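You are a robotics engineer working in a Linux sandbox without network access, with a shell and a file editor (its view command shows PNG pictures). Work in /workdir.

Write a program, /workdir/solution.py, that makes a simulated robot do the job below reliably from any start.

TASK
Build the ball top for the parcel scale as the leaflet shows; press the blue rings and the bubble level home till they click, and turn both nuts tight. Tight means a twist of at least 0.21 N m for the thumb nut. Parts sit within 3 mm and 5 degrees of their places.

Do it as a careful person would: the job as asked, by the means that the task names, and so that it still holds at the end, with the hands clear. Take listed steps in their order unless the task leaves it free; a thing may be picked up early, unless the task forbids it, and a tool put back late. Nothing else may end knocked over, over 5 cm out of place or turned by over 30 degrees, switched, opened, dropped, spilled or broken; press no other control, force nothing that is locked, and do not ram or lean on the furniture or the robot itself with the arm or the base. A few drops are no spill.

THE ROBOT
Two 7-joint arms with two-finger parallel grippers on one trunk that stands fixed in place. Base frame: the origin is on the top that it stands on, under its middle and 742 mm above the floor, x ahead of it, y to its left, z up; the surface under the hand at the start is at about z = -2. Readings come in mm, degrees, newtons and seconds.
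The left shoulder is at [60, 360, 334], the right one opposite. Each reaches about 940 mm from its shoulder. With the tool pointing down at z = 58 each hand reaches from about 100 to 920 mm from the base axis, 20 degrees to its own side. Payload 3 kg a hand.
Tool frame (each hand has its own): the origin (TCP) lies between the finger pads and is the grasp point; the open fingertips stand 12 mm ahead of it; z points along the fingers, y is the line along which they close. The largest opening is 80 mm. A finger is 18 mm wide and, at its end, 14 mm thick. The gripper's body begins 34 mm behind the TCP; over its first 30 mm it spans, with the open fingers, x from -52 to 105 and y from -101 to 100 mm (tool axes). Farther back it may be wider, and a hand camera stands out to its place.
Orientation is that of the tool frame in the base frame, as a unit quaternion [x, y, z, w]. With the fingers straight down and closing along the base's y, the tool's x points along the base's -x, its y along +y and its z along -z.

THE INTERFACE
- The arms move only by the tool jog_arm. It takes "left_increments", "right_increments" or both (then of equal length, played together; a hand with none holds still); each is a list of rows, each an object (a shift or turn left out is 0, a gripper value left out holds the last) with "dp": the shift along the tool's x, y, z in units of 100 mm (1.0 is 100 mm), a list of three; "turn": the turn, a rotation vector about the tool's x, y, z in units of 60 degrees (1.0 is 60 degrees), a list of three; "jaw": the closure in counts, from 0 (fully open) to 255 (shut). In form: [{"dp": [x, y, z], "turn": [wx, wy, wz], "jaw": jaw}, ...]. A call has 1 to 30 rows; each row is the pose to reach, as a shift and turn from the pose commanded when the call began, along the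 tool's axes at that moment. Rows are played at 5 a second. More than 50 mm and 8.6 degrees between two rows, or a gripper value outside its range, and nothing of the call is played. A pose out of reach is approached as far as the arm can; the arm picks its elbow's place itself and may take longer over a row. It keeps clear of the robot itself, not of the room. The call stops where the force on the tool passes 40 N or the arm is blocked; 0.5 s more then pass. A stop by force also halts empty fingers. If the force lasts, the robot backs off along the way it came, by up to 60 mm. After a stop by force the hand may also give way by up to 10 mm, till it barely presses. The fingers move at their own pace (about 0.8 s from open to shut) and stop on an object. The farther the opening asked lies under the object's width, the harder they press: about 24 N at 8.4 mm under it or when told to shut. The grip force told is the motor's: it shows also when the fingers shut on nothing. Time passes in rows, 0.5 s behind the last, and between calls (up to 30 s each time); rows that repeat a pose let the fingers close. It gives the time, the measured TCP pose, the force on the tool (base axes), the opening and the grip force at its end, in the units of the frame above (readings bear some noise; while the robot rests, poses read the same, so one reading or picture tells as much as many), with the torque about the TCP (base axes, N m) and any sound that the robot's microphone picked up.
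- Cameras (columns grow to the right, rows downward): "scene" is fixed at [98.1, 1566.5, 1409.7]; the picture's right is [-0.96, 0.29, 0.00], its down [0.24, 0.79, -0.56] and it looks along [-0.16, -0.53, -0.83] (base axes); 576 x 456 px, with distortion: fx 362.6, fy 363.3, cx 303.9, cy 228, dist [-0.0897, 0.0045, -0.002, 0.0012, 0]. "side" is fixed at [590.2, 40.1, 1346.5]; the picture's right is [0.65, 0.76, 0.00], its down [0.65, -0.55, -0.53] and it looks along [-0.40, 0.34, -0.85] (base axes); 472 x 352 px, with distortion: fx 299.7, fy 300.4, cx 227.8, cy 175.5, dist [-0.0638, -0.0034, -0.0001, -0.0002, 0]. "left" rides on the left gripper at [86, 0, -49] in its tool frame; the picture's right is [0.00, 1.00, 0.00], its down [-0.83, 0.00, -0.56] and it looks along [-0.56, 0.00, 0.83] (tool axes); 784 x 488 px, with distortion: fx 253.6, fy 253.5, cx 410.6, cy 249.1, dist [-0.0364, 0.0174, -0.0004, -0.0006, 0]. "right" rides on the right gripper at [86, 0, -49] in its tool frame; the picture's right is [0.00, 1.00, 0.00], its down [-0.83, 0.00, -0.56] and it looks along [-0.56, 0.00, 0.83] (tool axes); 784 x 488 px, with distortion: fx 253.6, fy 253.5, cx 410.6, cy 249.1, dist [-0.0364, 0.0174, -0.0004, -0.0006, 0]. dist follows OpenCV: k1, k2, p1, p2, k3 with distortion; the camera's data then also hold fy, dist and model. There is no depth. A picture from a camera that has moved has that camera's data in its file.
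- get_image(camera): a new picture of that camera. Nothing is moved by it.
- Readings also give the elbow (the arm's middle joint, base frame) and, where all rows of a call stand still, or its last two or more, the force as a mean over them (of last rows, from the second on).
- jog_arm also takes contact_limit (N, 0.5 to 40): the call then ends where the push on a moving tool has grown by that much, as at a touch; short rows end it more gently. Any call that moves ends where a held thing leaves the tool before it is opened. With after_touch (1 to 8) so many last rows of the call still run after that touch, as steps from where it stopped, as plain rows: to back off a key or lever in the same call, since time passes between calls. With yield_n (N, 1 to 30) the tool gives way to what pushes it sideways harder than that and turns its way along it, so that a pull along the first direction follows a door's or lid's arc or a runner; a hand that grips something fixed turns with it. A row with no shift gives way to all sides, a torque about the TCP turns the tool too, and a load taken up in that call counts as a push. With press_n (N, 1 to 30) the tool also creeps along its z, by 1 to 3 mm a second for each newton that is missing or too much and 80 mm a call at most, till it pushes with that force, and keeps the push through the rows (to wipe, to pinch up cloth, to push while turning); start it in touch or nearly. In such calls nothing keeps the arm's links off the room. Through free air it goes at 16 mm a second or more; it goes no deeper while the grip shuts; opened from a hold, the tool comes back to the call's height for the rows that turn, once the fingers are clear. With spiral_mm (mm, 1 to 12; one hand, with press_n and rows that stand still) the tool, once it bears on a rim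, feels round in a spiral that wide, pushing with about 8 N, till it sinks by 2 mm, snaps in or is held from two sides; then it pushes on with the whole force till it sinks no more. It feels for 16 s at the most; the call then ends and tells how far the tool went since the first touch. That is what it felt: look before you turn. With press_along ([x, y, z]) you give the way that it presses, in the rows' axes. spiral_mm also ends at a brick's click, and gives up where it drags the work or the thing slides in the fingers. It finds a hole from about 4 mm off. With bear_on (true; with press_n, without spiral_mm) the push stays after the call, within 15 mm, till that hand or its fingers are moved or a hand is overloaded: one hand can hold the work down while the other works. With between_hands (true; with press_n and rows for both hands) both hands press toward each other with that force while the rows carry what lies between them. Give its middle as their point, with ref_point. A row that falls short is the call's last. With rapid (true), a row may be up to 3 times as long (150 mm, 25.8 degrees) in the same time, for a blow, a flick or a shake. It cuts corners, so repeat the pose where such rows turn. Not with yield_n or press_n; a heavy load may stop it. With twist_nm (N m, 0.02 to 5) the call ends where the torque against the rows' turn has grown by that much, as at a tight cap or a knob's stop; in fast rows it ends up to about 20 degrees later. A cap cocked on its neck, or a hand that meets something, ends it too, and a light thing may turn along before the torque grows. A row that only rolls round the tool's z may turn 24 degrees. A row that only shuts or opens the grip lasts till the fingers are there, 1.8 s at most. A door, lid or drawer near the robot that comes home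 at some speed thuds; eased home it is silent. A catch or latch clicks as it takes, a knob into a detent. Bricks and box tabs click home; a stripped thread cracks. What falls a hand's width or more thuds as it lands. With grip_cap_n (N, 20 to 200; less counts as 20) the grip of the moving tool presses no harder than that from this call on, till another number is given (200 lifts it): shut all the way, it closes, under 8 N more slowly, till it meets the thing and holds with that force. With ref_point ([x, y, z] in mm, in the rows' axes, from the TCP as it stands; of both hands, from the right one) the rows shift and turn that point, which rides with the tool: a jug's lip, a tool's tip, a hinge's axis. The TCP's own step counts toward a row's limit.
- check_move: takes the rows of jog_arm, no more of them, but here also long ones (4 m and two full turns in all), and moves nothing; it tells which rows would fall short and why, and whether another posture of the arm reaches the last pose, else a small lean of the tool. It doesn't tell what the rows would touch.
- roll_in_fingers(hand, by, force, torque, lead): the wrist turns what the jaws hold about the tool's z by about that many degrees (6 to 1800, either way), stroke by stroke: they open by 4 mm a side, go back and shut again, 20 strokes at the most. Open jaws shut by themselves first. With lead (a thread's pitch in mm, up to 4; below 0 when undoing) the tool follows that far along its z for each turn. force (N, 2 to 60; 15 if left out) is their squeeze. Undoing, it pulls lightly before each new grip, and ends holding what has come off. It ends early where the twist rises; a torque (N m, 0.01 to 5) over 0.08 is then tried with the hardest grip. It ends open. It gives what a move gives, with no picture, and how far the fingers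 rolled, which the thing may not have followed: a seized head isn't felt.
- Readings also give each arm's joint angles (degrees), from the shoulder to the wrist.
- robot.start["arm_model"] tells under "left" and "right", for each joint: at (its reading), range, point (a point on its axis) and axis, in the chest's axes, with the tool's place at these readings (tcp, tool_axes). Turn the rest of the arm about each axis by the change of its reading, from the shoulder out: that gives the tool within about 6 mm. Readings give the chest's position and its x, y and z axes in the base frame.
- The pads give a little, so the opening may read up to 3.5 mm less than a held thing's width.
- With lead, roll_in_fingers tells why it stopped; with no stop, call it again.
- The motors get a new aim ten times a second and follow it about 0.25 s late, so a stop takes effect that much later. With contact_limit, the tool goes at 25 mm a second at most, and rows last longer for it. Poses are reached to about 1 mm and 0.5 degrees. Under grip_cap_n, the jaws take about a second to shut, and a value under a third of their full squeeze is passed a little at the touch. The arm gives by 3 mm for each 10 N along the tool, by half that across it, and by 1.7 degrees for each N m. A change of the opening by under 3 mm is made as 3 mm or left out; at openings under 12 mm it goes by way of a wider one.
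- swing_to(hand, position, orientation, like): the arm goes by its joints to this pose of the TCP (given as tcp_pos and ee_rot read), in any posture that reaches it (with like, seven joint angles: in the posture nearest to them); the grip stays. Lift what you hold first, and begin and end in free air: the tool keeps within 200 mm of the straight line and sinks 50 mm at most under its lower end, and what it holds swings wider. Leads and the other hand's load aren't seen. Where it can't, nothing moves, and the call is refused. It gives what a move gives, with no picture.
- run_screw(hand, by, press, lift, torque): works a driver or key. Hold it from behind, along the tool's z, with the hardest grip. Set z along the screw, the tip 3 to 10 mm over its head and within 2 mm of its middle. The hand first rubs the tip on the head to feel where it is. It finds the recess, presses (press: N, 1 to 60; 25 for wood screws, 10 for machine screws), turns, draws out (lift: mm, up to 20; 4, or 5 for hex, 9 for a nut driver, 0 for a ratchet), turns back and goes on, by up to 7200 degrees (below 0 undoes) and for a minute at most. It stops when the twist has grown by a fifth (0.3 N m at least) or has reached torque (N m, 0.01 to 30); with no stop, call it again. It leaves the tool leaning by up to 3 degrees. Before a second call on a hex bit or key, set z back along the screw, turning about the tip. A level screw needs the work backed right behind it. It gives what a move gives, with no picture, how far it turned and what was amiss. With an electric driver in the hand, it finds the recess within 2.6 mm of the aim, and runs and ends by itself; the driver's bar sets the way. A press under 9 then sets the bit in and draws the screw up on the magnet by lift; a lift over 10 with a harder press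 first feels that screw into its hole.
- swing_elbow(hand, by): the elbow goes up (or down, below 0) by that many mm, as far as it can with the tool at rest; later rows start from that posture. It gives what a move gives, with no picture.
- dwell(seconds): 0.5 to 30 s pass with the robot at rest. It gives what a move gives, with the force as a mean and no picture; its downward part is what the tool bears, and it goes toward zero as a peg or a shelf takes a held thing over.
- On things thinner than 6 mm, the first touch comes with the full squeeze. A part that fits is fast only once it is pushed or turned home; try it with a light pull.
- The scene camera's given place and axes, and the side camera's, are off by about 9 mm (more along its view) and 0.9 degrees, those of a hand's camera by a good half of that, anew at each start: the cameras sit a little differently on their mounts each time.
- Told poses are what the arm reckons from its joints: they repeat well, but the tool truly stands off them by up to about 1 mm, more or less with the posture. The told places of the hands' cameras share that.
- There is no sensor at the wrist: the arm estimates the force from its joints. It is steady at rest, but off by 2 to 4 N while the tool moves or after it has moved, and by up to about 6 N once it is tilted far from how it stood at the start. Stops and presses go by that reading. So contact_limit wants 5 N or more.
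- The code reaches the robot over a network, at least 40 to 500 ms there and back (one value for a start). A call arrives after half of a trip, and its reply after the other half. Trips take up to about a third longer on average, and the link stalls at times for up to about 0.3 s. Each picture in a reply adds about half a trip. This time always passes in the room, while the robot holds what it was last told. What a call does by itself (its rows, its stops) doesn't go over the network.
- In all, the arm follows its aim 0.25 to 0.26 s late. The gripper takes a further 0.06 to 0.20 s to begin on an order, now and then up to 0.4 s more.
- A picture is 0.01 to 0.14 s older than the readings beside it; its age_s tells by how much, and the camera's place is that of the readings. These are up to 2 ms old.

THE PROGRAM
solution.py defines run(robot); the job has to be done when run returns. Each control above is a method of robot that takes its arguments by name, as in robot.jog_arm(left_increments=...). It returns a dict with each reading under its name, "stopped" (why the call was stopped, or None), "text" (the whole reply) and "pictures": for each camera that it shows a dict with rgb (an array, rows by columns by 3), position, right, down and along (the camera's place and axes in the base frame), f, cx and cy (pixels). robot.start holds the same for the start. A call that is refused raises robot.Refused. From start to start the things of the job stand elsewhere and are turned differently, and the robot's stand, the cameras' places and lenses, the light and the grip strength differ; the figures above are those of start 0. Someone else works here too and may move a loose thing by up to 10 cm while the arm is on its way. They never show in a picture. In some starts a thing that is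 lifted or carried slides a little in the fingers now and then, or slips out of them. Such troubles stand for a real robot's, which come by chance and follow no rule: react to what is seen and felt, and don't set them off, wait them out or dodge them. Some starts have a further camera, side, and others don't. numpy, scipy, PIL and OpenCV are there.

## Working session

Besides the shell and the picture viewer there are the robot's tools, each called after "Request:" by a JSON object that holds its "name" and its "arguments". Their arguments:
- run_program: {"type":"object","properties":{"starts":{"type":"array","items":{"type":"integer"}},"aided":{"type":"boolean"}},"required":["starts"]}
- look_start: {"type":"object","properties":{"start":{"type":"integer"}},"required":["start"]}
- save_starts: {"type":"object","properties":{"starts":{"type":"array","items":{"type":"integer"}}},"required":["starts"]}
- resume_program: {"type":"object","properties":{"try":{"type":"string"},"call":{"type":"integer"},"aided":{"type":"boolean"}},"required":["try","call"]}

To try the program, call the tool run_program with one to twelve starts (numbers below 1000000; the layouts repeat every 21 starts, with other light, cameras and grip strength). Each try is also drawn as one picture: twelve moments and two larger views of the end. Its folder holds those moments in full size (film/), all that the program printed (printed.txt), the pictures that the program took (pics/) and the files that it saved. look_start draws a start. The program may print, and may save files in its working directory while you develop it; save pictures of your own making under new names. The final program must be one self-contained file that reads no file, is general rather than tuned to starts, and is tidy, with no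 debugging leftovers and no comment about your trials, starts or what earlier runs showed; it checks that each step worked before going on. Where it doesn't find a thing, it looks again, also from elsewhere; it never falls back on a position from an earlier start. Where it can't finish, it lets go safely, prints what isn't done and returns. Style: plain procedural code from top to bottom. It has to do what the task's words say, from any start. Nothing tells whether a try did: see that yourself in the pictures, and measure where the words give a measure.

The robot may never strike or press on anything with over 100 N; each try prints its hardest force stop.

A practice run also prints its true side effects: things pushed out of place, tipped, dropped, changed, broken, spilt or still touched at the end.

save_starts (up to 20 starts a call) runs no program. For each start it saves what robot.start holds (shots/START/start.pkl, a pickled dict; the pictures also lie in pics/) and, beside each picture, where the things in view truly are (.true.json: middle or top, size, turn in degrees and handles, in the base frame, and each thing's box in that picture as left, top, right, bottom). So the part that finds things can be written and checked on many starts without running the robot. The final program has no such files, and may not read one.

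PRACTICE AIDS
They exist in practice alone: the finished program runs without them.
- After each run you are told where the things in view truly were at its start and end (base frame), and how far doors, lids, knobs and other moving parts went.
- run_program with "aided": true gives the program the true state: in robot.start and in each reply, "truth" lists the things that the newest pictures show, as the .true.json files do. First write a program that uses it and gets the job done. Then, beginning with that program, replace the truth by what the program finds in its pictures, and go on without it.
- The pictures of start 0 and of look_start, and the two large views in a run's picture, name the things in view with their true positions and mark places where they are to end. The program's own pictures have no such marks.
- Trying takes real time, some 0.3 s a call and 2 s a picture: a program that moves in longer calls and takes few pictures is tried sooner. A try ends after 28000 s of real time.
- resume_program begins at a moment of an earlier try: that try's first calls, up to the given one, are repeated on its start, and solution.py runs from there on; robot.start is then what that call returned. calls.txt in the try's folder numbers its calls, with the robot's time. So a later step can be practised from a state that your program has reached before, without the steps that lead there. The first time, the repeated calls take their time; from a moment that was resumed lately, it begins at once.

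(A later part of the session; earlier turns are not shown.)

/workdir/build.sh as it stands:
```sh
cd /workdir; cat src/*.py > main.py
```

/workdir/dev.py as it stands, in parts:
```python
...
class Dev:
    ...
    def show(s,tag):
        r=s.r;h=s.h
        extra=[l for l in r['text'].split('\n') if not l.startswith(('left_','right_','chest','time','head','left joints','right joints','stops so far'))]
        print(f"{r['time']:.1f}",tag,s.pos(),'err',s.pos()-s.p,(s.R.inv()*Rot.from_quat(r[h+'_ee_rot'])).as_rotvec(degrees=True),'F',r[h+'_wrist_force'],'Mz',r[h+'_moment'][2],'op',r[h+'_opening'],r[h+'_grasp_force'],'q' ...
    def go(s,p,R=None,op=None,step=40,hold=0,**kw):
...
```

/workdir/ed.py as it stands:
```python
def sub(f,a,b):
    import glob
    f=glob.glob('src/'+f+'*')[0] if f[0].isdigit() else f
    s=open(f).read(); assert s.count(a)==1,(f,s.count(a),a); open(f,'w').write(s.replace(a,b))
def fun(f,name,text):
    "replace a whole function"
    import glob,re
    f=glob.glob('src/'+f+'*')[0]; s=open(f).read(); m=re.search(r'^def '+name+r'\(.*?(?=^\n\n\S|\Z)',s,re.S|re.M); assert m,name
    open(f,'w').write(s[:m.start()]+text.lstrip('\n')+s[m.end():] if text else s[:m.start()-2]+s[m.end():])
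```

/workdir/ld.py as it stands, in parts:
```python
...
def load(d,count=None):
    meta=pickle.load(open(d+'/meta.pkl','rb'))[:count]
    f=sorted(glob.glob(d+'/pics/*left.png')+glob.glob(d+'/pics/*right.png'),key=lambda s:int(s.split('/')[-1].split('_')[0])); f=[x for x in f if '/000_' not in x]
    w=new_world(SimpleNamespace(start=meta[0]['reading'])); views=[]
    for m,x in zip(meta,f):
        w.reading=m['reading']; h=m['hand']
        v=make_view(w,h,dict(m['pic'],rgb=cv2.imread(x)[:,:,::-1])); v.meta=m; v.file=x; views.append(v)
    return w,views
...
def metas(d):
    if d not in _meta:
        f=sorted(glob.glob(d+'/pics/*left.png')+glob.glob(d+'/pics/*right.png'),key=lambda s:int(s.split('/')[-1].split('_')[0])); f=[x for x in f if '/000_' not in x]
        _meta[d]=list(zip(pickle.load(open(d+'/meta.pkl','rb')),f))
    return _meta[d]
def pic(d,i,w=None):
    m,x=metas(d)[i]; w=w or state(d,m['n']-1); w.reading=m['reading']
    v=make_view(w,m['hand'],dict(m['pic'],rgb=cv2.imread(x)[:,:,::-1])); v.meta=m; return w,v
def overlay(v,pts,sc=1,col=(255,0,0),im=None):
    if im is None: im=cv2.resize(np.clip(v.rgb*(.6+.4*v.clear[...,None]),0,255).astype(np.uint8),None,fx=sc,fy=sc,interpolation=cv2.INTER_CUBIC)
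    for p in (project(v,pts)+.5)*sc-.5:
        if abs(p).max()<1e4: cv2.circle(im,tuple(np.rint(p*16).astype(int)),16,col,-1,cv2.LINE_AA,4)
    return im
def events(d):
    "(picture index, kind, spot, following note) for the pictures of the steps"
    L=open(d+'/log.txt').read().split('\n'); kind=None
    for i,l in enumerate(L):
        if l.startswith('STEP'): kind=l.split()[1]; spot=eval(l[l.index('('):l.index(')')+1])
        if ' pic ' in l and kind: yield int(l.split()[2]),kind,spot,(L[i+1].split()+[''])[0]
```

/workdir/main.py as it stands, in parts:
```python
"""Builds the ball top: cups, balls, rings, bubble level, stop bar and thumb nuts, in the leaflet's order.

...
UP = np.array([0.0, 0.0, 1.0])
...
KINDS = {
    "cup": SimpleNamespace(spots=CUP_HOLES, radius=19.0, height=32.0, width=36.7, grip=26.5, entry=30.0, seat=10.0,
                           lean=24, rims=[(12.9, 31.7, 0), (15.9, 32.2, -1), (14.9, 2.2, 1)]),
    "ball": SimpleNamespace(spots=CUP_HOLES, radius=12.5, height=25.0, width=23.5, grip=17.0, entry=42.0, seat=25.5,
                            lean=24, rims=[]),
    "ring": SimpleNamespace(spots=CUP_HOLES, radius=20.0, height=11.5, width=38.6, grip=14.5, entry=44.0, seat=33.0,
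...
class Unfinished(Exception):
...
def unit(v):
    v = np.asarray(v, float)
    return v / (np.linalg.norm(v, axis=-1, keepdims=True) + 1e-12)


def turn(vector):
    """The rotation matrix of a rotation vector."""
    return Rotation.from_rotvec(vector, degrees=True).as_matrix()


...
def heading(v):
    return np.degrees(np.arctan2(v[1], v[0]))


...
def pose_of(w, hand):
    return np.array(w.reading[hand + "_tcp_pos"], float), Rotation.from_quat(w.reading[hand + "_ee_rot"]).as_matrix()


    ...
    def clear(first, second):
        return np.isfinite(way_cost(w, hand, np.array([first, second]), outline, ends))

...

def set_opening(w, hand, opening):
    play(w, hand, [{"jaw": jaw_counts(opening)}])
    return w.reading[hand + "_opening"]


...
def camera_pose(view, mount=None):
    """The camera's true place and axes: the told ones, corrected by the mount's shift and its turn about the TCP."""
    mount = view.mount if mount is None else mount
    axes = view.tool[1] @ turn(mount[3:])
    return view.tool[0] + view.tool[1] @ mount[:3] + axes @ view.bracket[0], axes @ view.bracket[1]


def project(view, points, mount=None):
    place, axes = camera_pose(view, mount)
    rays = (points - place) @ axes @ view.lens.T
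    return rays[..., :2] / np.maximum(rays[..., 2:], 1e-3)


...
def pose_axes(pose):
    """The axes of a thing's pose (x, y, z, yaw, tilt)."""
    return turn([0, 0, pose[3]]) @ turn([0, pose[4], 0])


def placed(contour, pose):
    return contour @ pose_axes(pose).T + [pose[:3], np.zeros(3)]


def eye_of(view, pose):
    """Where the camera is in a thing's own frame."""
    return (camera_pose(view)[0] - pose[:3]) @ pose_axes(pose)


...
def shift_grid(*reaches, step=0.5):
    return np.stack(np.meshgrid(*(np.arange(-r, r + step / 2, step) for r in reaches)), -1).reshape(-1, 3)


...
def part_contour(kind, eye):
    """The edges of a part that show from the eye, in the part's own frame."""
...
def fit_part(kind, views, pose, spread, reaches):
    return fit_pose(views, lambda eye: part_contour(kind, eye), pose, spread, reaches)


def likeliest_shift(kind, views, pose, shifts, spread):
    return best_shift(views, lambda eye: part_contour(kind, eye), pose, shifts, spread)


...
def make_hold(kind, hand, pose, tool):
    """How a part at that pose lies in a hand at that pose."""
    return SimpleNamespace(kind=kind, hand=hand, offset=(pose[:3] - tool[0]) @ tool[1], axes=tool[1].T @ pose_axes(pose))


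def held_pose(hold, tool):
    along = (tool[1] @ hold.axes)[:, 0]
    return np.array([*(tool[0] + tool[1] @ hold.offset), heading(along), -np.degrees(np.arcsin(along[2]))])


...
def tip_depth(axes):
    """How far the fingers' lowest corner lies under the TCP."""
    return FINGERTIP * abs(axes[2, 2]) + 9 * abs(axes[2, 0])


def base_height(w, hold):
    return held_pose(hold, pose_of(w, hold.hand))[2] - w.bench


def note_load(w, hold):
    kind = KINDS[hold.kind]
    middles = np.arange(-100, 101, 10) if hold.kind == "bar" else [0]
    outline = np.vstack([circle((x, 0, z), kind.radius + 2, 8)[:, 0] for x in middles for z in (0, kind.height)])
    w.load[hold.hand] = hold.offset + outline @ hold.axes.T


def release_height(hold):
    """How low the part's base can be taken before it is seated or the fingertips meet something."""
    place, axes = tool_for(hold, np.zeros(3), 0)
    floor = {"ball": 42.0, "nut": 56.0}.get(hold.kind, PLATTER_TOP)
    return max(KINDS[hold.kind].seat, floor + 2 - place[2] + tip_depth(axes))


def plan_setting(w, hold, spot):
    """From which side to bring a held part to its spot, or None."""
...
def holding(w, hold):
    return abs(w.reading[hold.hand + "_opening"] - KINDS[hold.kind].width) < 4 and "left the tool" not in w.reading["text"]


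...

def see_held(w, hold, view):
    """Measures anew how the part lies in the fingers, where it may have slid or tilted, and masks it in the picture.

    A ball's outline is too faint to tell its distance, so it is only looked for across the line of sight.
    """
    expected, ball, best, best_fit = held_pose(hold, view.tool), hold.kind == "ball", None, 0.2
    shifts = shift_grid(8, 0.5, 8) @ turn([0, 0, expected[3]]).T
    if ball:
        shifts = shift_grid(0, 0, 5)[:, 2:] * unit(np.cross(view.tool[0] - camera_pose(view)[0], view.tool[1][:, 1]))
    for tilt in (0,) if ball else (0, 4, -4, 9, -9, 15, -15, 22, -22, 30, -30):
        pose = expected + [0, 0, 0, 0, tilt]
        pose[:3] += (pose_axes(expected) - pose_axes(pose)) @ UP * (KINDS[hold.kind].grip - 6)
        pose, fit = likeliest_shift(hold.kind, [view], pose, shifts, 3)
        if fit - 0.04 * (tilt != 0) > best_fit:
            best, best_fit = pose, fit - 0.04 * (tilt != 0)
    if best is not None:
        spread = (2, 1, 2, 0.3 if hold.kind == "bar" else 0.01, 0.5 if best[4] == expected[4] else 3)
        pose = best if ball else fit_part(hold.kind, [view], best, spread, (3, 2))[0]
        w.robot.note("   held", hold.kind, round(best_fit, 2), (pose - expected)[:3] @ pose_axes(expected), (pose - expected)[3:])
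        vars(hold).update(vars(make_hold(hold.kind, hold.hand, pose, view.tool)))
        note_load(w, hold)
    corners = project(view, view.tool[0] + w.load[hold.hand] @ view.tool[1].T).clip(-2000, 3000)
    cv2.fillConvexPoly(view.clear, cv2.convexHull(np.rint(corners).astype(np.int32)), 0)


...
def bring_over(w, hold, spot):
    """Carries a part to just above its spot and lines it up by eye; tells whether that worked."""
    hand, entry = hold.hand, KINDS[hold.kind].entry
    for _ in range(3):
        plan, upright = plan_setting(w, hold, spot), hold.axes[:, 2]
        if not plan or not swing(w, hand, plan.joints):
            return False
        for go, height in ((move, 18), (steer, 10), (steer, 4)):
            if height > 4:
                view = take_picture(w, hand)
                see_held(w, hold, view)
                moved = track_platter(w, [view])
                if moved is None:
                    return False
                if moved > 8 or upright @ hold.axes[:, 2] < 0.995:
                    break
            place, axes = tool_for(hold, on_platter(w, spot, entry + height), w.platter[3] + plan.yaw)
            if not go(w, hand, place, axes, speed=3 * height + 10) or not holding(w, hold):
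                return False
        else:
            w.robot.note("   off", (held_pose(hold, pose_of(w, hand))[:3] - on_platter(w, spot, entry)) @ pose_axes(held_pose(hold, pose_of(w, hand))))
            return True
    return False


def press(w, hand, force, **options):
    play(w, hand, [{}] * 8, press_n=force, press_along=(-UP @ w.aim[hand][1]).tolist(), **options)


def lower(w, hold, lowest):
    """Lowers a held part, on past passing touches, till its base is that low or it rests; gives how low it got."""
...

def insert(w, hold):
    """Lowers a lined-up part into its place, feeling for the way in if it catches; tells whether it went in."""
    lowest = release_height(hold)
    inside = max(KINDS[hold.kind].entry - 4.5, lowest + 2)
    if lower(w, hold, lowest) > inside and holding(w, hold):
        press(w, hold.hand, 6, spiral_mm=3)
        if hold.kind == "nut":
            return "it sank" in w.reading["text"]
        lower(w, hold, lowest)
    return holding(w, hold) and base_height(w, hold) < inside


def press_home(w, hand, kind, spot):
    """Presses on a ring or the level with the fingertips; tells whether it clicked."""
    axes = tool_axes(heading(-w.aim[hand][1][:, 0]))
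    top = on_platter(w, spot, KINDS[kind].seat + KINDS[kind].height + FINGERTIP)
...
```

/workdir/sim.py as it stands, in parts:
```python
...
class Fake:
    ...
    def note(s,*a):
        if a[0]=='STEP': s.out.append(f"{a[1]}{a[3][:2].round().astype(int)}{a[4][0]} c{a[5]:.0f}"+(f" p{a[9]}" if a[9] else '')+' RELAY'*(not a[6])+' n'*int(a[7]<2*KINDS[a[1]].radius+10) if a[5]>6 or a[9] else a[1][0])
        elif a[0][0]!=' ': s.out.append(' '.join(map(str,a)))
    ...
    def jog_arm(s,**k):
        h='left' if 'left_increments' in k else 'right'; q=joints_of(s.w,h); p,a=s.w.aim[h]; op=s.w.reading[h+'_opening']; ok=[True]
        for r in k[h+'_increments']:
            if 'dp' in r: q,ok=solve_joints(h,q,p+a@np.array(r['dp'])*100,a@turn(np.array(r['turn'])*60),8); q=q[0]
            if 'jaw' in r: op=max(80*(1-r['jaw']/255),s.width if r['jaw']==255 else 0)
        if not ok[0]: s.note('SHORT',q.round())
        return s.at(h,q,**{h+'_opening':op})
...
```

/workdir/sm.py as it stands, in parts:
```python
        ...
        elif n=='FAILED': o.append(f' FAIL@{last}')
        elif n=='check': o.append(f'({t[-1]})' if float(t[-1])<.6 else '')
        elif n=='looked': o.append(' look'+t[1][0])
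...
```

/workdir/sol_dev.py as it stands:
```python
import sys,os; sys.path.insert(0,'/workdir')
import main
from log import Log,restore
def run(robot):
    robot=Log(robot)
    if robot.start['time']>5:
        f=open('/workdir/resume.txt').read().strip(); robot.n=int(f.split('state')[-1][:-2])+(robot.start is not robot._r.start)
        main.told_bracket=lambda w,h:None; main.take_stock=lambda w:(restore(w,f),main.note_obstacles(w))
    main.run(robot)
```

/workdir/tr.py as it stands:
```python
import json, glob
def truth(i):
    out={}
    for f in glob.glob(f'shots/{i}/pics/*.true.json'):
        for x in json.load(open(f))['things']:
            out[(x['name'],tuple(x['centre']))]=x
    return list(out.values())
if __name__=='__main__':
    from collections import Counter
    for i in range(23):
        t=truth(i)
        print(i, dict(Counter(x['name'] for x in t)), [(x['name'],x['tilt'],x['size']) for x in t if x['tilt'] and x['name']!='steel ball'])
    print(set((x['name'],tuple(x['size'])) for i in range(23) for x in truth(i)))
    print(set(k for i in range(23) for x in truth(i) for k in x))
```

View /workdir/v/a.png

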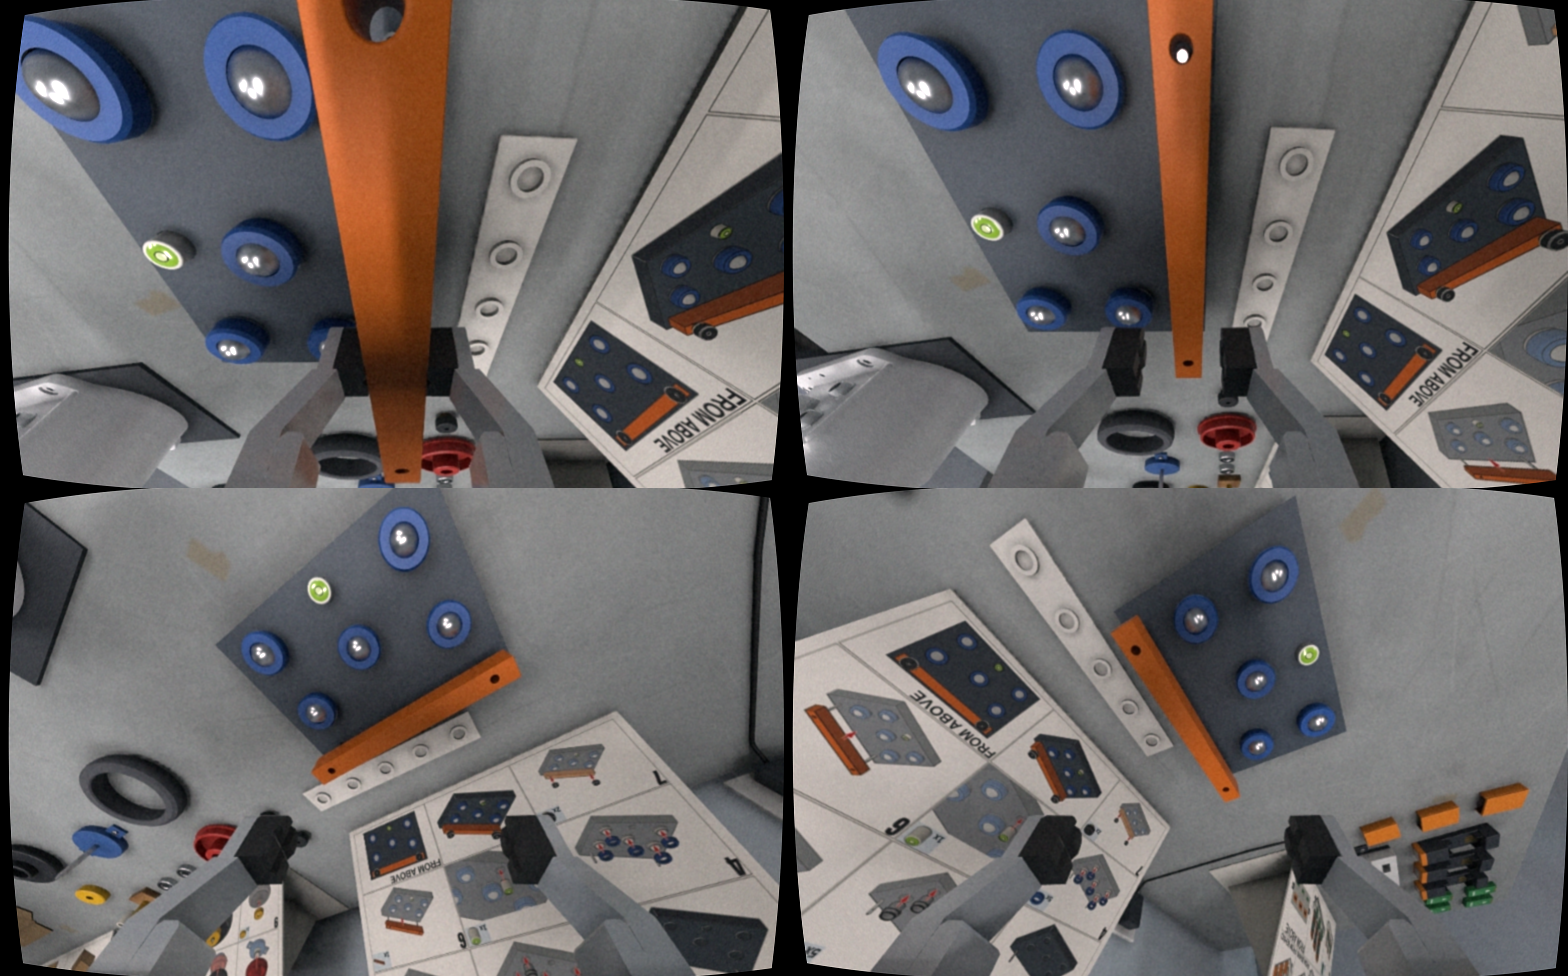

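```bash
cd /workdir && cat > t31.py <<'E'
from ld import *
import re
NAME=dict(cup='cup',ball='ball',ring='ring',level='level',bar='stop bar',nut='nut')
for d in sorted(glob.glob('runs/01[5-9]*')+glob.glob('runs/02*')):
    o=[]
    try: M=metas(d)
    except Exception as e: continue
    for i,(m,f) in enumerate(M):
        h=m['hand']; r=m['reading']; op=r[h+'_opening']
        if r[h+'_grasp_force']<8 or not m['truth']: continue
        p=np.array(r[h+'_tcp_pos']); R=Rotation.from_quat(r[h+'_ee_rot']).as_matrix()
        c=[x for x in m['truth'] if 'platter' not in x['name']]
        x=min(c,key=lambda x:np.linalg.norm(np.array(x['centre'])-p))
        if np.linalg.norm(np.array(x['centre'])-p)>30: continue
        k=[k for k in NAME if NAME[k] in x['name']][-1] if 'cup' not in x['name'] else 'cup'
        e=(np.array(x['centre'])-p); fw=unit(R[:,0]*[1,1,0]); pitch=round(np.degrees(np.arcsin(R[2,0])))
        nom=KINDS[k].height/2-(KINDS[k].grip-12+tip_depth(R))
        o.append(f"{i}:{k[:2]}{pitch or ''}({e@fw:.0f},{e[2]-nom:.0f},{x['tilt'] if k!='ball' else ''})")
    print(d[5:],' '.join(o).replace('-0','0'))
E
python t31.py
```

```text
015_start1 31:cu(0,-1,0) 32:cu(0,-1,0) 35:cu(-2,-1,0) 36:cu(-2,-1,0)
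015_start2 
016_start1 1:cu(-1,-1,0) 2:cu(-1,-1,0)
017_start1 
018_start1 1:cu(-1,-1,0) 2:cu(-1,0,0) 5:cu(-1,0,0) 6:cu(-1,0,0) 9:ba(-1,-1,) 10:ba(-1,-1,) 13:ba(-1,-2,) 14:ba(-1,-1,) 17:ba(-1,-1,) 18:ba(0,-1,) 21:ba(-1,-1,) 22:ba(-1,-1,) 25:ba(0,-1,) 26:ba(0,-1,) 29:ri(-1,-2,0) 30:ri(-1,-1,0)
019_start1 7:ri(0,1,0) 8:ri(1,0,0)
020_start1 1:ri(0,-2,0) 2:ri(0,-2,0) 5:ri-12(-1,-3,0) 6:ri-12(-1,-5,0) 9:ri(0,-4,0) 10:ri(0,-5,0)
021_start1 31:cu(-2,-1,0) 32:cu(-1,-1,0) 35:cu(-2,0,0) 36:cu(-1,-1,0) 39:cu(-1,0,0) 40:cu(-1,0,0) 43:cu(0,-1,0) 44:cu(0,-1,0) 47:cu(-1,0,0) 48:cu(-1,-1,0) 51:ba(-1,-2,) 52:ba(-1,-1,) 55:ba(0,-1,) 56:ba(0,-1,) 59:ba(-2,-1,) 60:ba(-2,-1,) 63:ba(0,-1,) 64:ba(0,-1,) 67:ba(-1,-1,) 68:ba(-2,-1,) 71:ri(-1,-1,0) 72:ri(-1,0,0) 75:ri(-1,-2,0) 76:ri(-1,-1,0) 85:ri-12(-2,-2,0) 86:ri-12(-2,-1,0) 95:ri(-1,-2,0) 96:ri(-1,0,0)
021_start2 31:cu(1,2,0) 32:cu(2,2,0) 35:cu(1,2,0) 36:cu(2,2,0) 39:cu(1,2,0) 40:cu(0,2,0) 43:cu(2,2,0) 44:cu(2,2,0) 47:cu(1,4,1) 48:cu(1,3,1) 51:ba(3,1,) 52:ba(3,1,) 55:ba(2,2,) 56:ba(2,2,) 59:ba(0,0,) 60:ba(0,-2,) 63:ba-13(5,0,) 64:ba-13(4,0,) 67:ba-12(2,-1,) 68:ba-12(2,0,) 71:ri-1(2,-2,0) 72:ri-1(3,-2,0) 79:ri(1,0,0) 80:ri(1,0,0) 83:ri(1,1,0) 84:ri(2,2,0) 87:ri-12(2,0,0) 88:ri-12(2,0,0) 95:ba(-24,2,0) 96:ba(-24,1,0)
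022_start2 31:cu(2,2,0) 32:cu(3,2,0) 35:cu(2,2,0) 36:cu(2,3,0) 39:cu(2,2,0) 40:cu(1,3,0) 43:cu(2,1,0) 44:cu(3,1,0) 47:cu(1,2,0) 48:cu(1,2,0) 51:ba(3,3,) 52:ba(2,3,) 55:ba(0,2,) 56:ba(1,3,) 64:ba(-2,2,) 65:ba(-1,2,) 68:ba(1,-2,) 69:ba(0,-1,) 78:ba(4,-3,) 79:ba(3,-3,)
022_start3 30:cu(-2,1,0) 31:cu(-2,1,0) 34:cu(-2,0,0) 35:cu(-2,0,0) 41:cu(1,1,0) 42:cu(0,1,0) 45:cu-12(-2,1,0) 46:cu-12(-3,1,0) 53:cu(0,2,0) 54:cu(0,2,0)
023_start3 
025_start12 30:cu(-1,0,0) 31:cu(-1,0,0) 34:cu(0,1,0) 35:cu(-1,0,0) 38:cu(0,0,0) 39:cu(0,0,0) 42:cu(0,1,0) 43:cu(1,0,0) 46:cu(-1,0,0) 47:cu(-1,1,0) 50:ba(0,0,) 51:ba(0,0,) 54:ba(0,0,) 55:ba(1,0,) 58:ba(0,2,) 59:ba(1,0,) 62:ba-12(0,1,) 63:ba-12(1,1,) 66:ba-12(0,1,) 67:ba-12(-1,0,) 70:ri(0,0,0) 71:ri(0,0,0) 74:ri(0,1,0) 75:ri(1,0,0) 82:ri-12(0,0,0) 83:ri-12(0,0,0) 86:ri-12(0,1,0) 87:ri-12(0,1,0) 94:ba(0,0,0) 95:ba(0,0,0)
025_start13 30:cu(1,1,0) 31:cu(1,0,0) 34:cu(-2,0,0) 35:cu(-1,1,0) 38:cu(0,2,0) 39:cu(-1,1,0) 42:cu(0,1,0) 43:cu(0,0,0) 49:cu(0,1,0) 50:cu(-1,1,0) 53:ba(0,0,) 54:ba(0,1,) 57:ba(-3,1,) 58:ba(-2,1,) 61:ba(-1,0,) 62:ba(0,0,) 65:ba(-1,0,) 66:ba(-1,0,) 69:ba(0,-1,) 70:ba(0,-1,) 73:ri(0,0,0) 74:ri(0,0,0) 77:ri(1,1,0) 78:ri(1,1,0) 87:ri(0,0,0) 88:ri(0,1,0) 95:ri(-1,0,0) 96:ri(-1,0,0)
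025_start3 36:cu(0,1,0) 37:cu(-1,0,0) 40:cu(-1,-1,0) 41:cu(-2,0,0) 44:cu-12(-3,0,0) 45:cu-42(-9,4,29) 46:cu-42(-9,5,29) 54:cu-12(0,0,0) 55:cu-12(-1,7,0) 62:cu(0,1,0) 63:cu(-1,3,0) 70:cu(0,1,0) 71:cu(0,7,2) 78:cu(0,0,0) 79:cu(1,4,4) 86:cu(0,0,0) 87:cu(-1,4,4) 94:cu(-1,1,0) 95:cu(0,4,5) 102:cu(-1,0,0) 103:cu(-1,3,1)
025_start8 28:cu(1,0,0) 29:cu(0,0,0) 32:cu(0,1,0) 33:cu(0,1,0) 36:cu-12(1,1,0) 37:cu-12(1,1,0) 40:cu-12(0,0,0) 41:cu-12(-1,0,0) 45:cu(-1,0,0) 46:cu(0,0,0) 49:ba(0,0,) 50:ba(1,0,) 53:ba(2,1,) 54:ba(2,1,) 57:ba(0,0,) 58:ba(0,0,) 61:ba(-3,1,) 62:ba(-3,1,) 65:ba-12(2,2,) 66:ba-12(2,1,) 69:ri-12(1,-1,0) 70:ri-12(0,-1,0) 77:ri(0,0,0) 78:ri(0,0,0) 81:ri-12(0,0,0) 82:ri-12(0,0,0) 93:ri12(1,0,0) 94:ri12(0,1,0)
```

```bash
cd /workdir && sed -i "s/elif n=='check': o.append(f'({t\[-1\]})' if float(t\[-1\])<.6 else '')/elif n=='check': o.append(f'({t[-1]})' if t[-1][-1]!=')' and float(t[-1])<.6 else '')/" sm.py; python sm.py 021 022 025 | cut -c1-600; for r in runs/01[5-9]* runs/02*; do grep -H "left the tool" $r/log.txt | sed -e 's/ q \[[^]]*\]//' -e 's/  */ /g' | cut -c6-150; done; for r in 8 12 13 3; do grep "^   in " runs/025_start$r/log.txt | sed 's/  */ /g;s/ in//' | tr -d '\n'; echo; done
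```

```text
021_start1 |cus|cu|cu|cu|cu|ba|ba|ba|ba|ba|ri pressed True 32.9|ri pressed True 32.7|ri-12 SLIP@306 FAIL@308 looka|ri-12 pressed True 30.5|ri48~ SLIP@351 THUD@351 FAIL@351 looka|ri pressed True 32.7|ri48~ FAIL@392 looka|ri12 FAIL@418
021_start2 |cus HIT@82|cu|cu|cu|cus|ba|ba|ba|ba-12|ba-12|ri pressed True 32.2|ri pressed True 31.1|ri pressed True 29.5|ri pressed True 29.8|ri-12 pressed True 30.8|les pressed True 19.5|ba|nu FAIL@402 looka|nus|nu12~ FAIL@481
022_start2 |cu|cu|cu|cu|cu|ba|ba held[ 3 -1 2 0 0](0.0) FAIL@195 looka|ba|ba|ba FAIL@245 looka|ba
022_start3 |cu|cu|cuR|cu-12 looka|cu
025_start12 |cu|cu|cu|cu|cu|ba|ba held[1 0 2 0 0]|ba|ba-12|ba-12|ri|ri|ri|ri-12|ri-12|les|ba(0.29) FAIL@393 looka looke
025_start13 |cu|cu|cus HIT@122|cus HIT@142|cuR|ba|ba|ba|ba|ba|ri|ri|ri FAIL@313 looka|ri|ri|ri|leR|ba|nus 2090:T-0.07 2120:T-0.11|nuR-12~|nu 2120:T-0.04 2150:T-0.25
025_start3 |cu FAIL@68 looka|cu|cu|cu-12 held[-12 0 3 0 30](0.19) FAIL@143 looka|cu-12 held[0 0 7 0 0] HIT@169 looka|cu HIT@199 looka|cu held[1 0 7 0 0] HIT@228 looka|cu held[-1 0 4 0 3] HIT@257 looka|cu held[-1 0 5 0 0] HIT@286 looka|cu held[ 1 1 4 0 -4] HIT@315 looka|cu held[0 0 3 0 0] HIT@344 looka
025_start8 |cu|cu|cu-12|cu-12|cu56~|cu|ba|ba|ba|ba held[1 0 2 0 0]|ba-12|ri-12|ri|ri|ri-12|riR12 FAIL@362 looka|ri12|les|ba12(0.59)|nu 2120:T-0.13 2150:T-0.14|nu 2180:T-0.28 2210:T-0.22
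016_start1/log.txt:28 253s/51 jog_a l [259.3 491.7 99.4] F [ 1 -1 0] Mz -0.09 op 0.0 stopped in row 5 (left hand): the held thing left the tool; 
021_start1/log.txt:306 569s/558 jog_a l [281.2 360.3 43.5] F [ 0 0 -1] Mz -0.06 op 0.0 stopped in row 3 (left hand): the held thing left the tool
021_start1/log.txt:351 662s/649 swing l [263.1 589. 98.1] F [0 0 0] Mz 0.21 op 0.0 dq 42 heard: thud stopped (left hand): the held thing left the
 [-0.2 0.5 17.2] [-0.3 -0. 17.4] [ 0.1 0.2 18.3] [-0.5 0.3 17.4] [-0.6 -0.3 17.6] [ 0. -0.4 38.8] [ 0.1 0.4 38.6] [-0.2 -0.2 39.6] [-0. 0.1 42.4] [ 0.1 0.6 38.6] [ 0.1 -0.2 34.8] [ 0.4 0.4 35.5] [-0.2 0.8 35.2] [-0.5 -0. 34.3] [ 0.6 -0.3 34.3] [ 0.4 0.7 20.7] [ 0.5 -0.1 29.6] [-0.3 0.5 61.9] [-0.8 0.7 62. ]
 [ 0.6 0.3 17.6] [ 0.1 0.2 17.5] [ 0.5 0.2 17.1] [ 0.1 -0.1 17.5] [ 0.2 -0.1 16.6] [ 0.1 0.2 38.5] [-0. 0.3 41. ] [-0.1 -0.5 39.5] [-0.1 -0.1 40. ] [-0.3 0.2 39.9] [-0. -0.5 34.7] [-0.1 0.3 34.6] [-1. 0.1 34.8] [ 0.9 -0.3 34.6] [-0.1 -0.5 34.6] [ 0.8 -0. 20.3] [ 0.1 0.4 55.6]
 [-0.2 -0.2 17.3] [ 0. 0.2 16.4] [ 1.5 -0.5 16.2] [-0.2 0. 15.9] [ 0.9 -0.1 18.2] [ 1. 0. 39.3] [-0. 0.7 40.5] [-0.3 0.5 39.4] [-0.7 0. 39.6] [ 0.7 0.8 37.1] [-0.2 -0.1 35. ] [ 0.4 -0.7 35.2] [-0.2 -0.2 34.8] [-0.4 -0.5 35.1] [-0.5 0.1 34.9] [ 0.8 -0.4 20.8] [-0.7 0.5 54.8] [ 0.3 0.2 62.8] [ 0.4 0. 61.9]
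 [ 0.1 0.4 18.1] [ 0. 1. 16.1] [-0.7 0.3 23.6]
```

```bash
cd /workdir && grep -n "^12[012] \|^14[012] " runs/025_start13/log.txt | sed -e 's/ q \[[^]]*\]//' -e 's/  */ /g' | cut -c1-330; grep -h "spira=" runs/02[15]*/log.txt | sed -e 's/ q \[[^]]*\]//' -e 's/  */ /g' | cut -c60-330; cat > solution.py <<'E'
import numpy as np
def run(robot):
    def show(r): print(r['time'],r['left_tcp_pos'],r['left_wrist_force'],[l for l in r['text'].split('\n') if not l.startswith(('left_','right_','chest','time'))])
    show(robot.dwell(seconds=.5))
    show(robot.jog_arm(left_increments=[{}]*8,press_n=3,spiral_mm=3))
    show(robot.jog_arm(left_increments=[{'dp':[0,0,.02*k]} for k in (1,2)],contact_limit=6))
E
```

```text
155:120 217s/290 jog_a l conta=6 [335.6 35.3 52.4] F [-1 0 0] Mz -0.04 op 36.0 stopped in row 5 (left hand): F changed by as much as was asked; cp now lies on the row's line, as far along a
156:121 218s/292 jog_a l conta=6 [335.8 35.5 52.5] F [-1 1 0] Mz -0.04 op 36.0 stopped in row 2 (left hand): F changed by as much as was asked; cp now lies on the row's line, as far along a
158:122 221s/296 jog_a l press=6 spira=3 [334.9 34.9 41.3] F [ 0 0 -1] Mz -0.11 op 36.0 the left tool went since the first touch: [-1.2, -0.4, -11.0] stopped in row 8 (left hand): F passed its limit at 51 N (the readings are from after the stop); cp is now the
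188:140 249s/327 jog_a l conta=6 [305. 119.2 53.1] F [-1 0 1] Mz -0.02 op 36.8 stopped in row 5 (left hand): F changed by as much as was asked; cp now lies on the row's line, as far along a
189:141 250s/329 jog_a l conta=6 [305.2 119.9 52.4] F [-1 0 0] Mz 0.01 op 36.8 stopped in row 3 (left hand): F changed by as much as was asked; cp now lies on the row's line, as far along a
191:142 255s/338 jog_a l press=6 spira=3 [305.2 119.4 41.3] F [-1 3 2] Mz 0.06 op 36.8 the left tool went since the first touch: [0.3, -0.2, 0.1] stopped in row 8 (left hand): F passed its limit at 55 N (the readings are from after the stop); cp is now the
 -2 1] Mz 0.33 op 36.7 the left tool went since the first touch: [-1.2, -0.7, -13.1] stopped in row 8 (left hand): it sank and bears again, or is held from two sides; cp is now the measured one
1 2 0] Mz -0.02 op 35.9 the left tool went since the first touch: [0.1, -0.6, -9.2] stopped in row 8 (left hand): F passed its limit at 40 N (the readings are from after the stop); cp is now the
0 1 0] Mz -0.09 op 36.6 the left tool went since the first touch: [-0.7, -0.2, -8.8] stopped in row 8 (left hand): it sank and bears again, or is held from two sides; cp is now the measured one
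0 1 2] Mz -0.09 op 18.2 the left tool went since the first touch: [-0.3, 0.1, -7.4] stopped in row 8 (left hand): it sank and bears again, or is held from two sides; cp is now the measured one
0 2 0] Mz -0.15 op 27.6 the left tool went since the first touch: [0.4, -1.0, -3.4] stopped in row 8 (left hand): it sank and bears again, or is held from two sides; cp is now the measured one
1 0 3] Mz -0.03 op 18.6 the left tool went since the first touch: [-0.4, -0.6, -7.4] stopped in row 8 (left hand): it sank and bears again, or is held from two sides; cp is now the measured one
0 0 -1] Mz -0.11 op 36.0 the left tool went since the first touch: [-1.2, -0.4, -11.0] stopped in row 8 (left hand): F passed its limit at 51 N (the readings are from after the stop); cp is now the
-1 3 2] Mz 0.06 op 36.8 the left tool went since the first touch: [0.3, -0.2, 0.1] stopped in row 8 (left hand): F passed its limit at 55 N (the readings are from after the stop); cp is now the
 2 -1 0] Mz -0.02 op 28.2 the left tool went since the first touch: [0.0, 0.0, 0.0] stopped in row 8 (left hand): it sank and bears again, or is held from two sides; cp is now the measured one
 0 -1 4] Mz -0.04 op 18.3 the left tool went since the first touch: [-0.7, -0.4, 0.1] stopped in row 8 (left hand): it sank and bears again, or is held from two sides; cp is now the measured one
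```

Request:
{"name": "resume_program", "arguments": {"try": "025_start13", "call": 121}}

```text
start 13: the program ran to its end; ended at 222 s after 3 calls; force stops 1, the hardest at 40 N; side effects: bt cup3 is still touched; picture: runs/026_start13/film.png
truly, at the start (base frame, mm): ball top platter middle [343.0, 33.0, 32.0], turned -99.0 degrees; ball cup middle [316.0, 307.0, 15.0], turned -40.0 degrees; steel ball middle [240.0, 153.0, 11.0], turned -51.0 degrees; ball cup middle [238.0, 299.0, 15.0], turned 160.0 degrees; steel ball middle [437.0, 245.0, 11.0], turned 163.0 degrees; ball cup middle [168.0, -25.0, 15.0], turned -105.0 degrees; steel ball middle [361.0, -146.0, 11.0], turned 80.0 degrees; ball cup middle [371.0, 198.0, 15.0], turned 133.0 degrees; steel ball middle [466.0, -248.0, 11.0], turned 127.0 degrees; ball cup middle [308.0, 371.0, 15.0], turned -12.0 degrees; steel ball middle [434.0, -179.0, 17.0], turned 78.0 degrees; stop bar middle [544.0, 184.0, 12.0], turned -100.0 degrees; retaining ring middle [177.0, -100.0, 4.0], turned 34.0 degrees; retaining ring middle [121.0, -198.0, 4.0], turned 164.0 degrees; retaining ring middle [301.0, -156.0, 4.0], turned 68.0 degrees; retaining ring middle [230.0, -193.0, 4.0], turned -21.0 degrees
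truly, at the end (base frame, mm): ball top platter middle [343.0, 33.0, 32.0], turned -99.0 degrees; ball cup middle [349.0, -49.0, 25.0], turned 131.0 degrees; steel ball middle [240.0, 153.0, 11.0], turned -51.0 degrees; ball cup middle [238.0, 299.0, 15.0], turned 160.0 degrees; steel ball middle [437.0, 245.0, 11.0], turned 163.0 degrees; ball cup middle [168.0, -25.0, 15.0], turned -105.0 degrees; steel ball middle [361.0, -146.0, 11.0], turned 80.0 degrees; ball cup middle [335.0, 35.0, 31.0], turned 94.0 degrees; steel ball middle [466.0, -248.0, 11.0], turned 127.0 degrees; ball cup middle [375.0, 109.0, 25.0], turned 148.0 degrees; steel ball middle [434.0, -179.0, 17.0], turned 78.0 degrees; stop bar middle [544.0, 184.0, 12.0], turned -100.0 degrees; retaining ring middle [177.0, -100.0, 4.0], turned 34.0 degrees; retaining ring middle [121.0, -198.0, 4.0], turned 164.0 degrees; retaining ring middle [301.0, -156.0, 4.0], turned 68.0 degrees; retaining ring middle [230.0, -193.0, 4.0], turned -21.0 degrees
215.6 [336.0, 35.6, 52.7] [-1.9, -0.9, 0.1] ['head pan, tilt: [9.7, 65.5]']
220.1 [335.8, 35.5, 41.3] [-0.2, -0.3, -0.1] ["left joints allow a turn about the tool's z of: [180.0, -250.0]", 'the left tool went since the first touch: [-0.4, -0.4, -11.5]', 'head pan, tilt: [9.7, 65.5]', 'stops so far: 1, the hardest at 40 N', 'stopped in row 8 (left hand): the force on the tool passed its limit at 40 N (the readings are from after the stop); the commanded pose is now the measured one']
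221.6 [335.6, 35.3, 41.2] [0.3, -0.3, -0.7] ["left joints allow a turn about the tool's z of: [180.0, -250.0]", 'head pan, tilt: [9.7, 65.5]', 'stops so far: 1, the hardest at 40 N', "stopped in row 2 (left hand): the force on the tool changed by as much as was asked; the commanded pose now lies on the row's line, as far along as the tool got"]
```

Request:
{"name": "resume_program", "arguments": {"try": "025_start12", "call": 390}}

```text
start 12: the program ran to its end; ended at 678 s after 3 calls; force stops 0; side effects: bt stop is still touched; picture: runs/027_start12/film.png
truly, at the start (base frame, mm): ball top platter middle [392.0, 577.0, 30.0], turned -100.0 degrees; ball cup middle [273.0, 834.0, 12.0], turned -144.0 degrees; steel ball middle [207.0, 723.0, 9.0], turned -119.0 degrees; ball cup middle [383.0, 799.0, 12.0], turned -23.0 degrees; steel ball middle [213.0, 492.0, 9.0], turned -38.0 degrees; ball cup middle [494.0, 888.0, 12.0], turned -116.0 degrees; steel ball middle [595.0, 535.0, 9.0], turned 56.0 degrees; ball cup middle [456.0, 738.0, 12.0], turned 134.0 degrees; steel ball middle [563.0, 473.0, 9.0], turned 99.0 degrees; ball cup middle [181.0, 622.0, 12.0], turned -139.0 degrees; steel ball middle [573.0, 255.0, 9.0], turned -67.0 degrees; stop bar middle [569.0, 741.0, 9.0], turned -94.0 degrees; retaining ring middle [233.0, 326.0, 2.0], turned -122.0 degrees; retaining ring middle [259.0, 620.0, 2.0], turned 34.0 degrees; retaining ring middle [235.0, 416.0, 2.0], turned 23.0 degrees; retaining ring middle [402.0, 292.0, 2.0], turned 48.0 degrees
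truly, at the end (base frame, mm): ball top platter middle [392.0, 577.0, 30.0], turned -100.0 degrees; ball cup middle [385.0, 578.0, 22.0], turned 155.0 degrees; steel ball middle [426.0, 652.0, 35.0], turned -170.0 degrees; ball cup middle [426.0, 652.0, 22.0], turned 56.0 degrees; steel ball middle [355.0, 664.0, 35.0], turned 96.0 degrees; ball cup middle [397.0, 495.0, 22.0], turned 175.0 degrees; steel ball middle [326.0, 508.0, 35.0], turned -62.0 degrees; ball cup middle [355.0, 664.0, 22.0], turned -23.0 degrees; ball cup middle [326.0, 508.0, 22.0], turned -149.0 degrees; steel ball middle [398.0, 495.0, 35.0], turned -166.0 degrees; stop bar middle [460.0, 563.0, 39.0], turned -101.0 degrees; retaining ring middle [326.0, 508.0, 35.0], turned -22.0 degrees; retaining ring middle [397.0, 495.0, 35.0], turned -47.0 degrees; retaining ring middle [355.0, 664.0, 35.0], turned -69.0 degrees; retaining ring middle [426.0, 652.0, 35.0], turned -73.0 degrees; retaining ring middle [385.0, 578.0, 35.0], turned -2.0 degrees
672.4 [461.8, 564.7, 47.8] [1.2, 0.3, -0.2] []
676.6 [460.6, 563.6, 47.5] [2.5, -0.1, 2.2] ["left joints allow a turn about the tool's z of: [130.0, -290.0]", 'the left tool went since the first touch: [-1.2, -1.4, 0.0]', 'stopped in row 8 (left hand): it sank and bears again, or is held from two sides; the commanded pose is now the measured one']
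677.9 [460.7, 563.6, 47.5] [2.0, -0.7, -1.1] ["left joints allow a turn about the tool's z of: [130.0, -290.0]", "stopped in row 2 (left hand): the force on the tool changed by as much as was asked; the commanded pose now lies on the row's line, as far along as the tool got"]
```

```bash
cd /workdir && cp sol_dev.py solution.py
python - <<'E'
from ed import *
fun('80','see_held','''
def see_held(w, hold, view):
    """Measures anew how the part lies in the fingers, where it may have slid, and masks it in the picture.

    A ball's outline is too faint to tell its distance, so it is only looked for across the line of sight.
    """
    expected, bar = held_pose(hold, view.tool), hold.kind == "bar"
    shifts = shift_grid(5, 0.5, 8) @ turn([0, 0, expected[3]]).T
    if hold.kind == "ball":
        shifts = shift_grid(0, 0, 5)[:, 2:] * unit(np.cross(view.tool[0] - camera_pose(view)[0], view.tool[1][:, 1]))
    pose, fit = likeliest_shift(hold.kind, [view], expected, shifts, 3)
    if fit > 0.2:
        if hold.kind != "ball":
            pose = fit_part(hold.kind, [view], pose, (2, 1, 2, 0.01 + 0.3 * bar, 0.01 + bar), (3 + 3 * bar, 2))[0]
        vars(hold).update(vars(make_hold(hold.kind, hold.hand, pose, view.tool)))
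        note_load(w, hold)
    w.robot.note("   held", hold.kind, round(fit, 2), (pose - expected)[:3] @ pose_axes(expected), (pose - expected)[3:])
    corners = project(view, view.tool[0] + w.load[hold.hand] @ view.tool[1].T).clip(-2000, 3000)
    cv2.fillConvexPoly(view.clear, cv2.convexHull(np.rint(corners).astype(np.int32)), 0)
''')
sub('80',"plan, upright = plan_setting(w, hold, spot), hold.axes[:, 2]","plan = plan_setting(w, hold, spot)")
sub('80',"if moved > 8 or upright @ hold.axes[:, 2] < 0.995:","if moved > 8:")
fun('80','insert','''
def insert(w, hold):
    """Lowers a lined-up part into its place, feeling for the way in where it catches; tells whether it went in."""
    lowest = release_height(hold)
    inside = lowest + (8 if hold.kind == "nut" else 4)
    for reach in (3, 4, None):
        if lower(w, hold, lowest) < inside or w.clicked:
            return holding(w, hold)
        if not reach or hold.kind == "ball" or not holding(w, hold):
            break
        press(w, hold.hand, 4, spiral_mm=reach)
        if base_height(w, hold) < inside:
            return holding(w, hold)
    return False
''')
E
sh build.sh; cat > t32.py <<'E'
# see_held against truth
from ld import *
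import main
for d in sys.argv[1:]:
  o=[]
  for i,kind,spot,nxt in events(d):
    if nxt!='held': continue
    w,v=pic(d,i); p,R=v.tool
    c=[x for x in v.meta['truth'] if 'platter' not in x['name']]; x=min(c,key=lambda x:np.linalg.norm(np.array(x['centre'])-p))
    if np.linalg.norm(np.array(x['centre'])-p)>25 or abs(R[2,0])>.5: continue
    yaw=heading(-R[:,0]); base=p-UP*(KINDS[kind].grip-12+tip_depth(R))
    hold=make_hold(kind,v.hand,np.array([*base,yaw,0]),v.tool); note_load(w,hold); see_held(w,hold,v)
    e=(held_pose(hold,v.tool)[:3]+UP*KINDS[kind].height/2-x['centre'])@turn([0,0,yaw]); e0=(base+UP*KINDS[kind].height/2-x['centre'])@turn([0,0,yaw])
    o.append((kind,*e0,*e))
  for k in KINDS:
    a=np.array([x[1:] for x in o if x[0]==k])
    if len(a): print(d[5:],k,len(a),'nominal sd',a[:,:3].std(0),'seen mean',a[:,3:].mean(0),'sd',a[:,3:].std(0),'max',np.abs(a[:,3:]).max(0))
E
python t32.py runs/025_start{3,8,12,13}
```

```text
025_start3 cup 19 nominal sd [0.87 0.33 2.48] seen mean [ 0.31 -0.23 -0.29] sd [0.73 0.33 0.44] max [1.49 0.78 1.06]
025_start8 cup 10 nominal sd [0.62 0.25 0.61] seen mean [ 0.64 -0.03 -0.66] sd [0.38 0.28 0.29] max [1.4  0.52 1.02]
025_start8 ball 10 nominal sd [2.   0.27 0.6 ] seen mean [ 0.71 -0.4  -0.27] sd [1.49 0.27 1.  ] max [2.54 0.69 1.78]
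025_start8 ring 8 nominal sd [0.48 0.34 0.52] seen mean [0.11 0.07 0.15] sd [0.42 0.34 0.39] max [0.89 0.57 0.74]
025_start12 cup 10 nominal sd [0.6  0.36 0.27] seen mean [ 0.56  0.33 -0.75] sd [0.35 0.35 0.33] max [1.17 0.86 1.32]
025_start12 ball 10 nominal sd [0.43 0.32 0.54] seen mean [0.6  0.24 0.17] sd [0.77 0.32 0.61] max [2.69 0.61 1.71]
025_start12 ring 8 nominal sd [0.24 0.27 0.42] seen mean [0.06 0.29 0.01] sd [0.29 0.29 0.29] max [0.51 0.71 0.47]
025_start12 bar 2 nominal sd [0.29 0.03 0.09] seen mean [ 1.    0.06 -0.31] sd [0.49 0.04 0.1 ] max [1.49 0.1  0.4 ]
025_start13 cup 10 nominal sd [0.65 0.38 0.47] seen mean [ 0.81  0.48 -1.27] sd [0.4  0.38 0.26] max [1.38 0.98 1.66]
025_start13 ball 10 nominal sd [0.88 0.29 0.51] seen mean [-0.41  0.16  0.1 ] sd [0.64 0.29 0.35] max [1.66 0.71 0.7 ]
025_start13 ring 8 nominal sd [0.66 0.26 0.41] seen mean [0.01 0.28 0.08] sd [0.26 0.24 0.44] max [0.48 0.49 0.89]
```

```bash
cd /workdir && cat > t33.py <<'E'
from ld import *
ims=[]
for d,want in (('runs/025_start12','cup'),('runs/025_start13','cup'),('runs/025_start12','level'),('runs/025_start8','level')):
  for i,kind,spot,nxt in events(d):
    if nxt!='held' or kind!=want: continue
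    w,v=pic(d,i); p,R=v.tool
    yaw=heading(-R[:,0]); base=p-UP*(KINDS[kind].grip-12+tip_depth(R))
    hold=make_hold(kind,v.hand,np.array([*base,yaw,0]),v.tool); note_load(w,hold); cl=v.clear.copy(); see_held(w,hold,v); v.clear=cl
    pose=held_pose(hold,v.tool); sc=5 if kind=='cup' else 8
    im=overlay(v,placed(part_contour(kind,eye_of(v,pose)),pose)[:,0],sc)
    c=(project(v,pose[:3]+UP*KINDS[kind].height/2)*sc).astype(int); ims.append(im[c[1]-330:c[1]+330,c[0]-330:c[0]+330]); break
show(ims,2,sc=.8)
E
python t33.py
```

```text
(no output)
```

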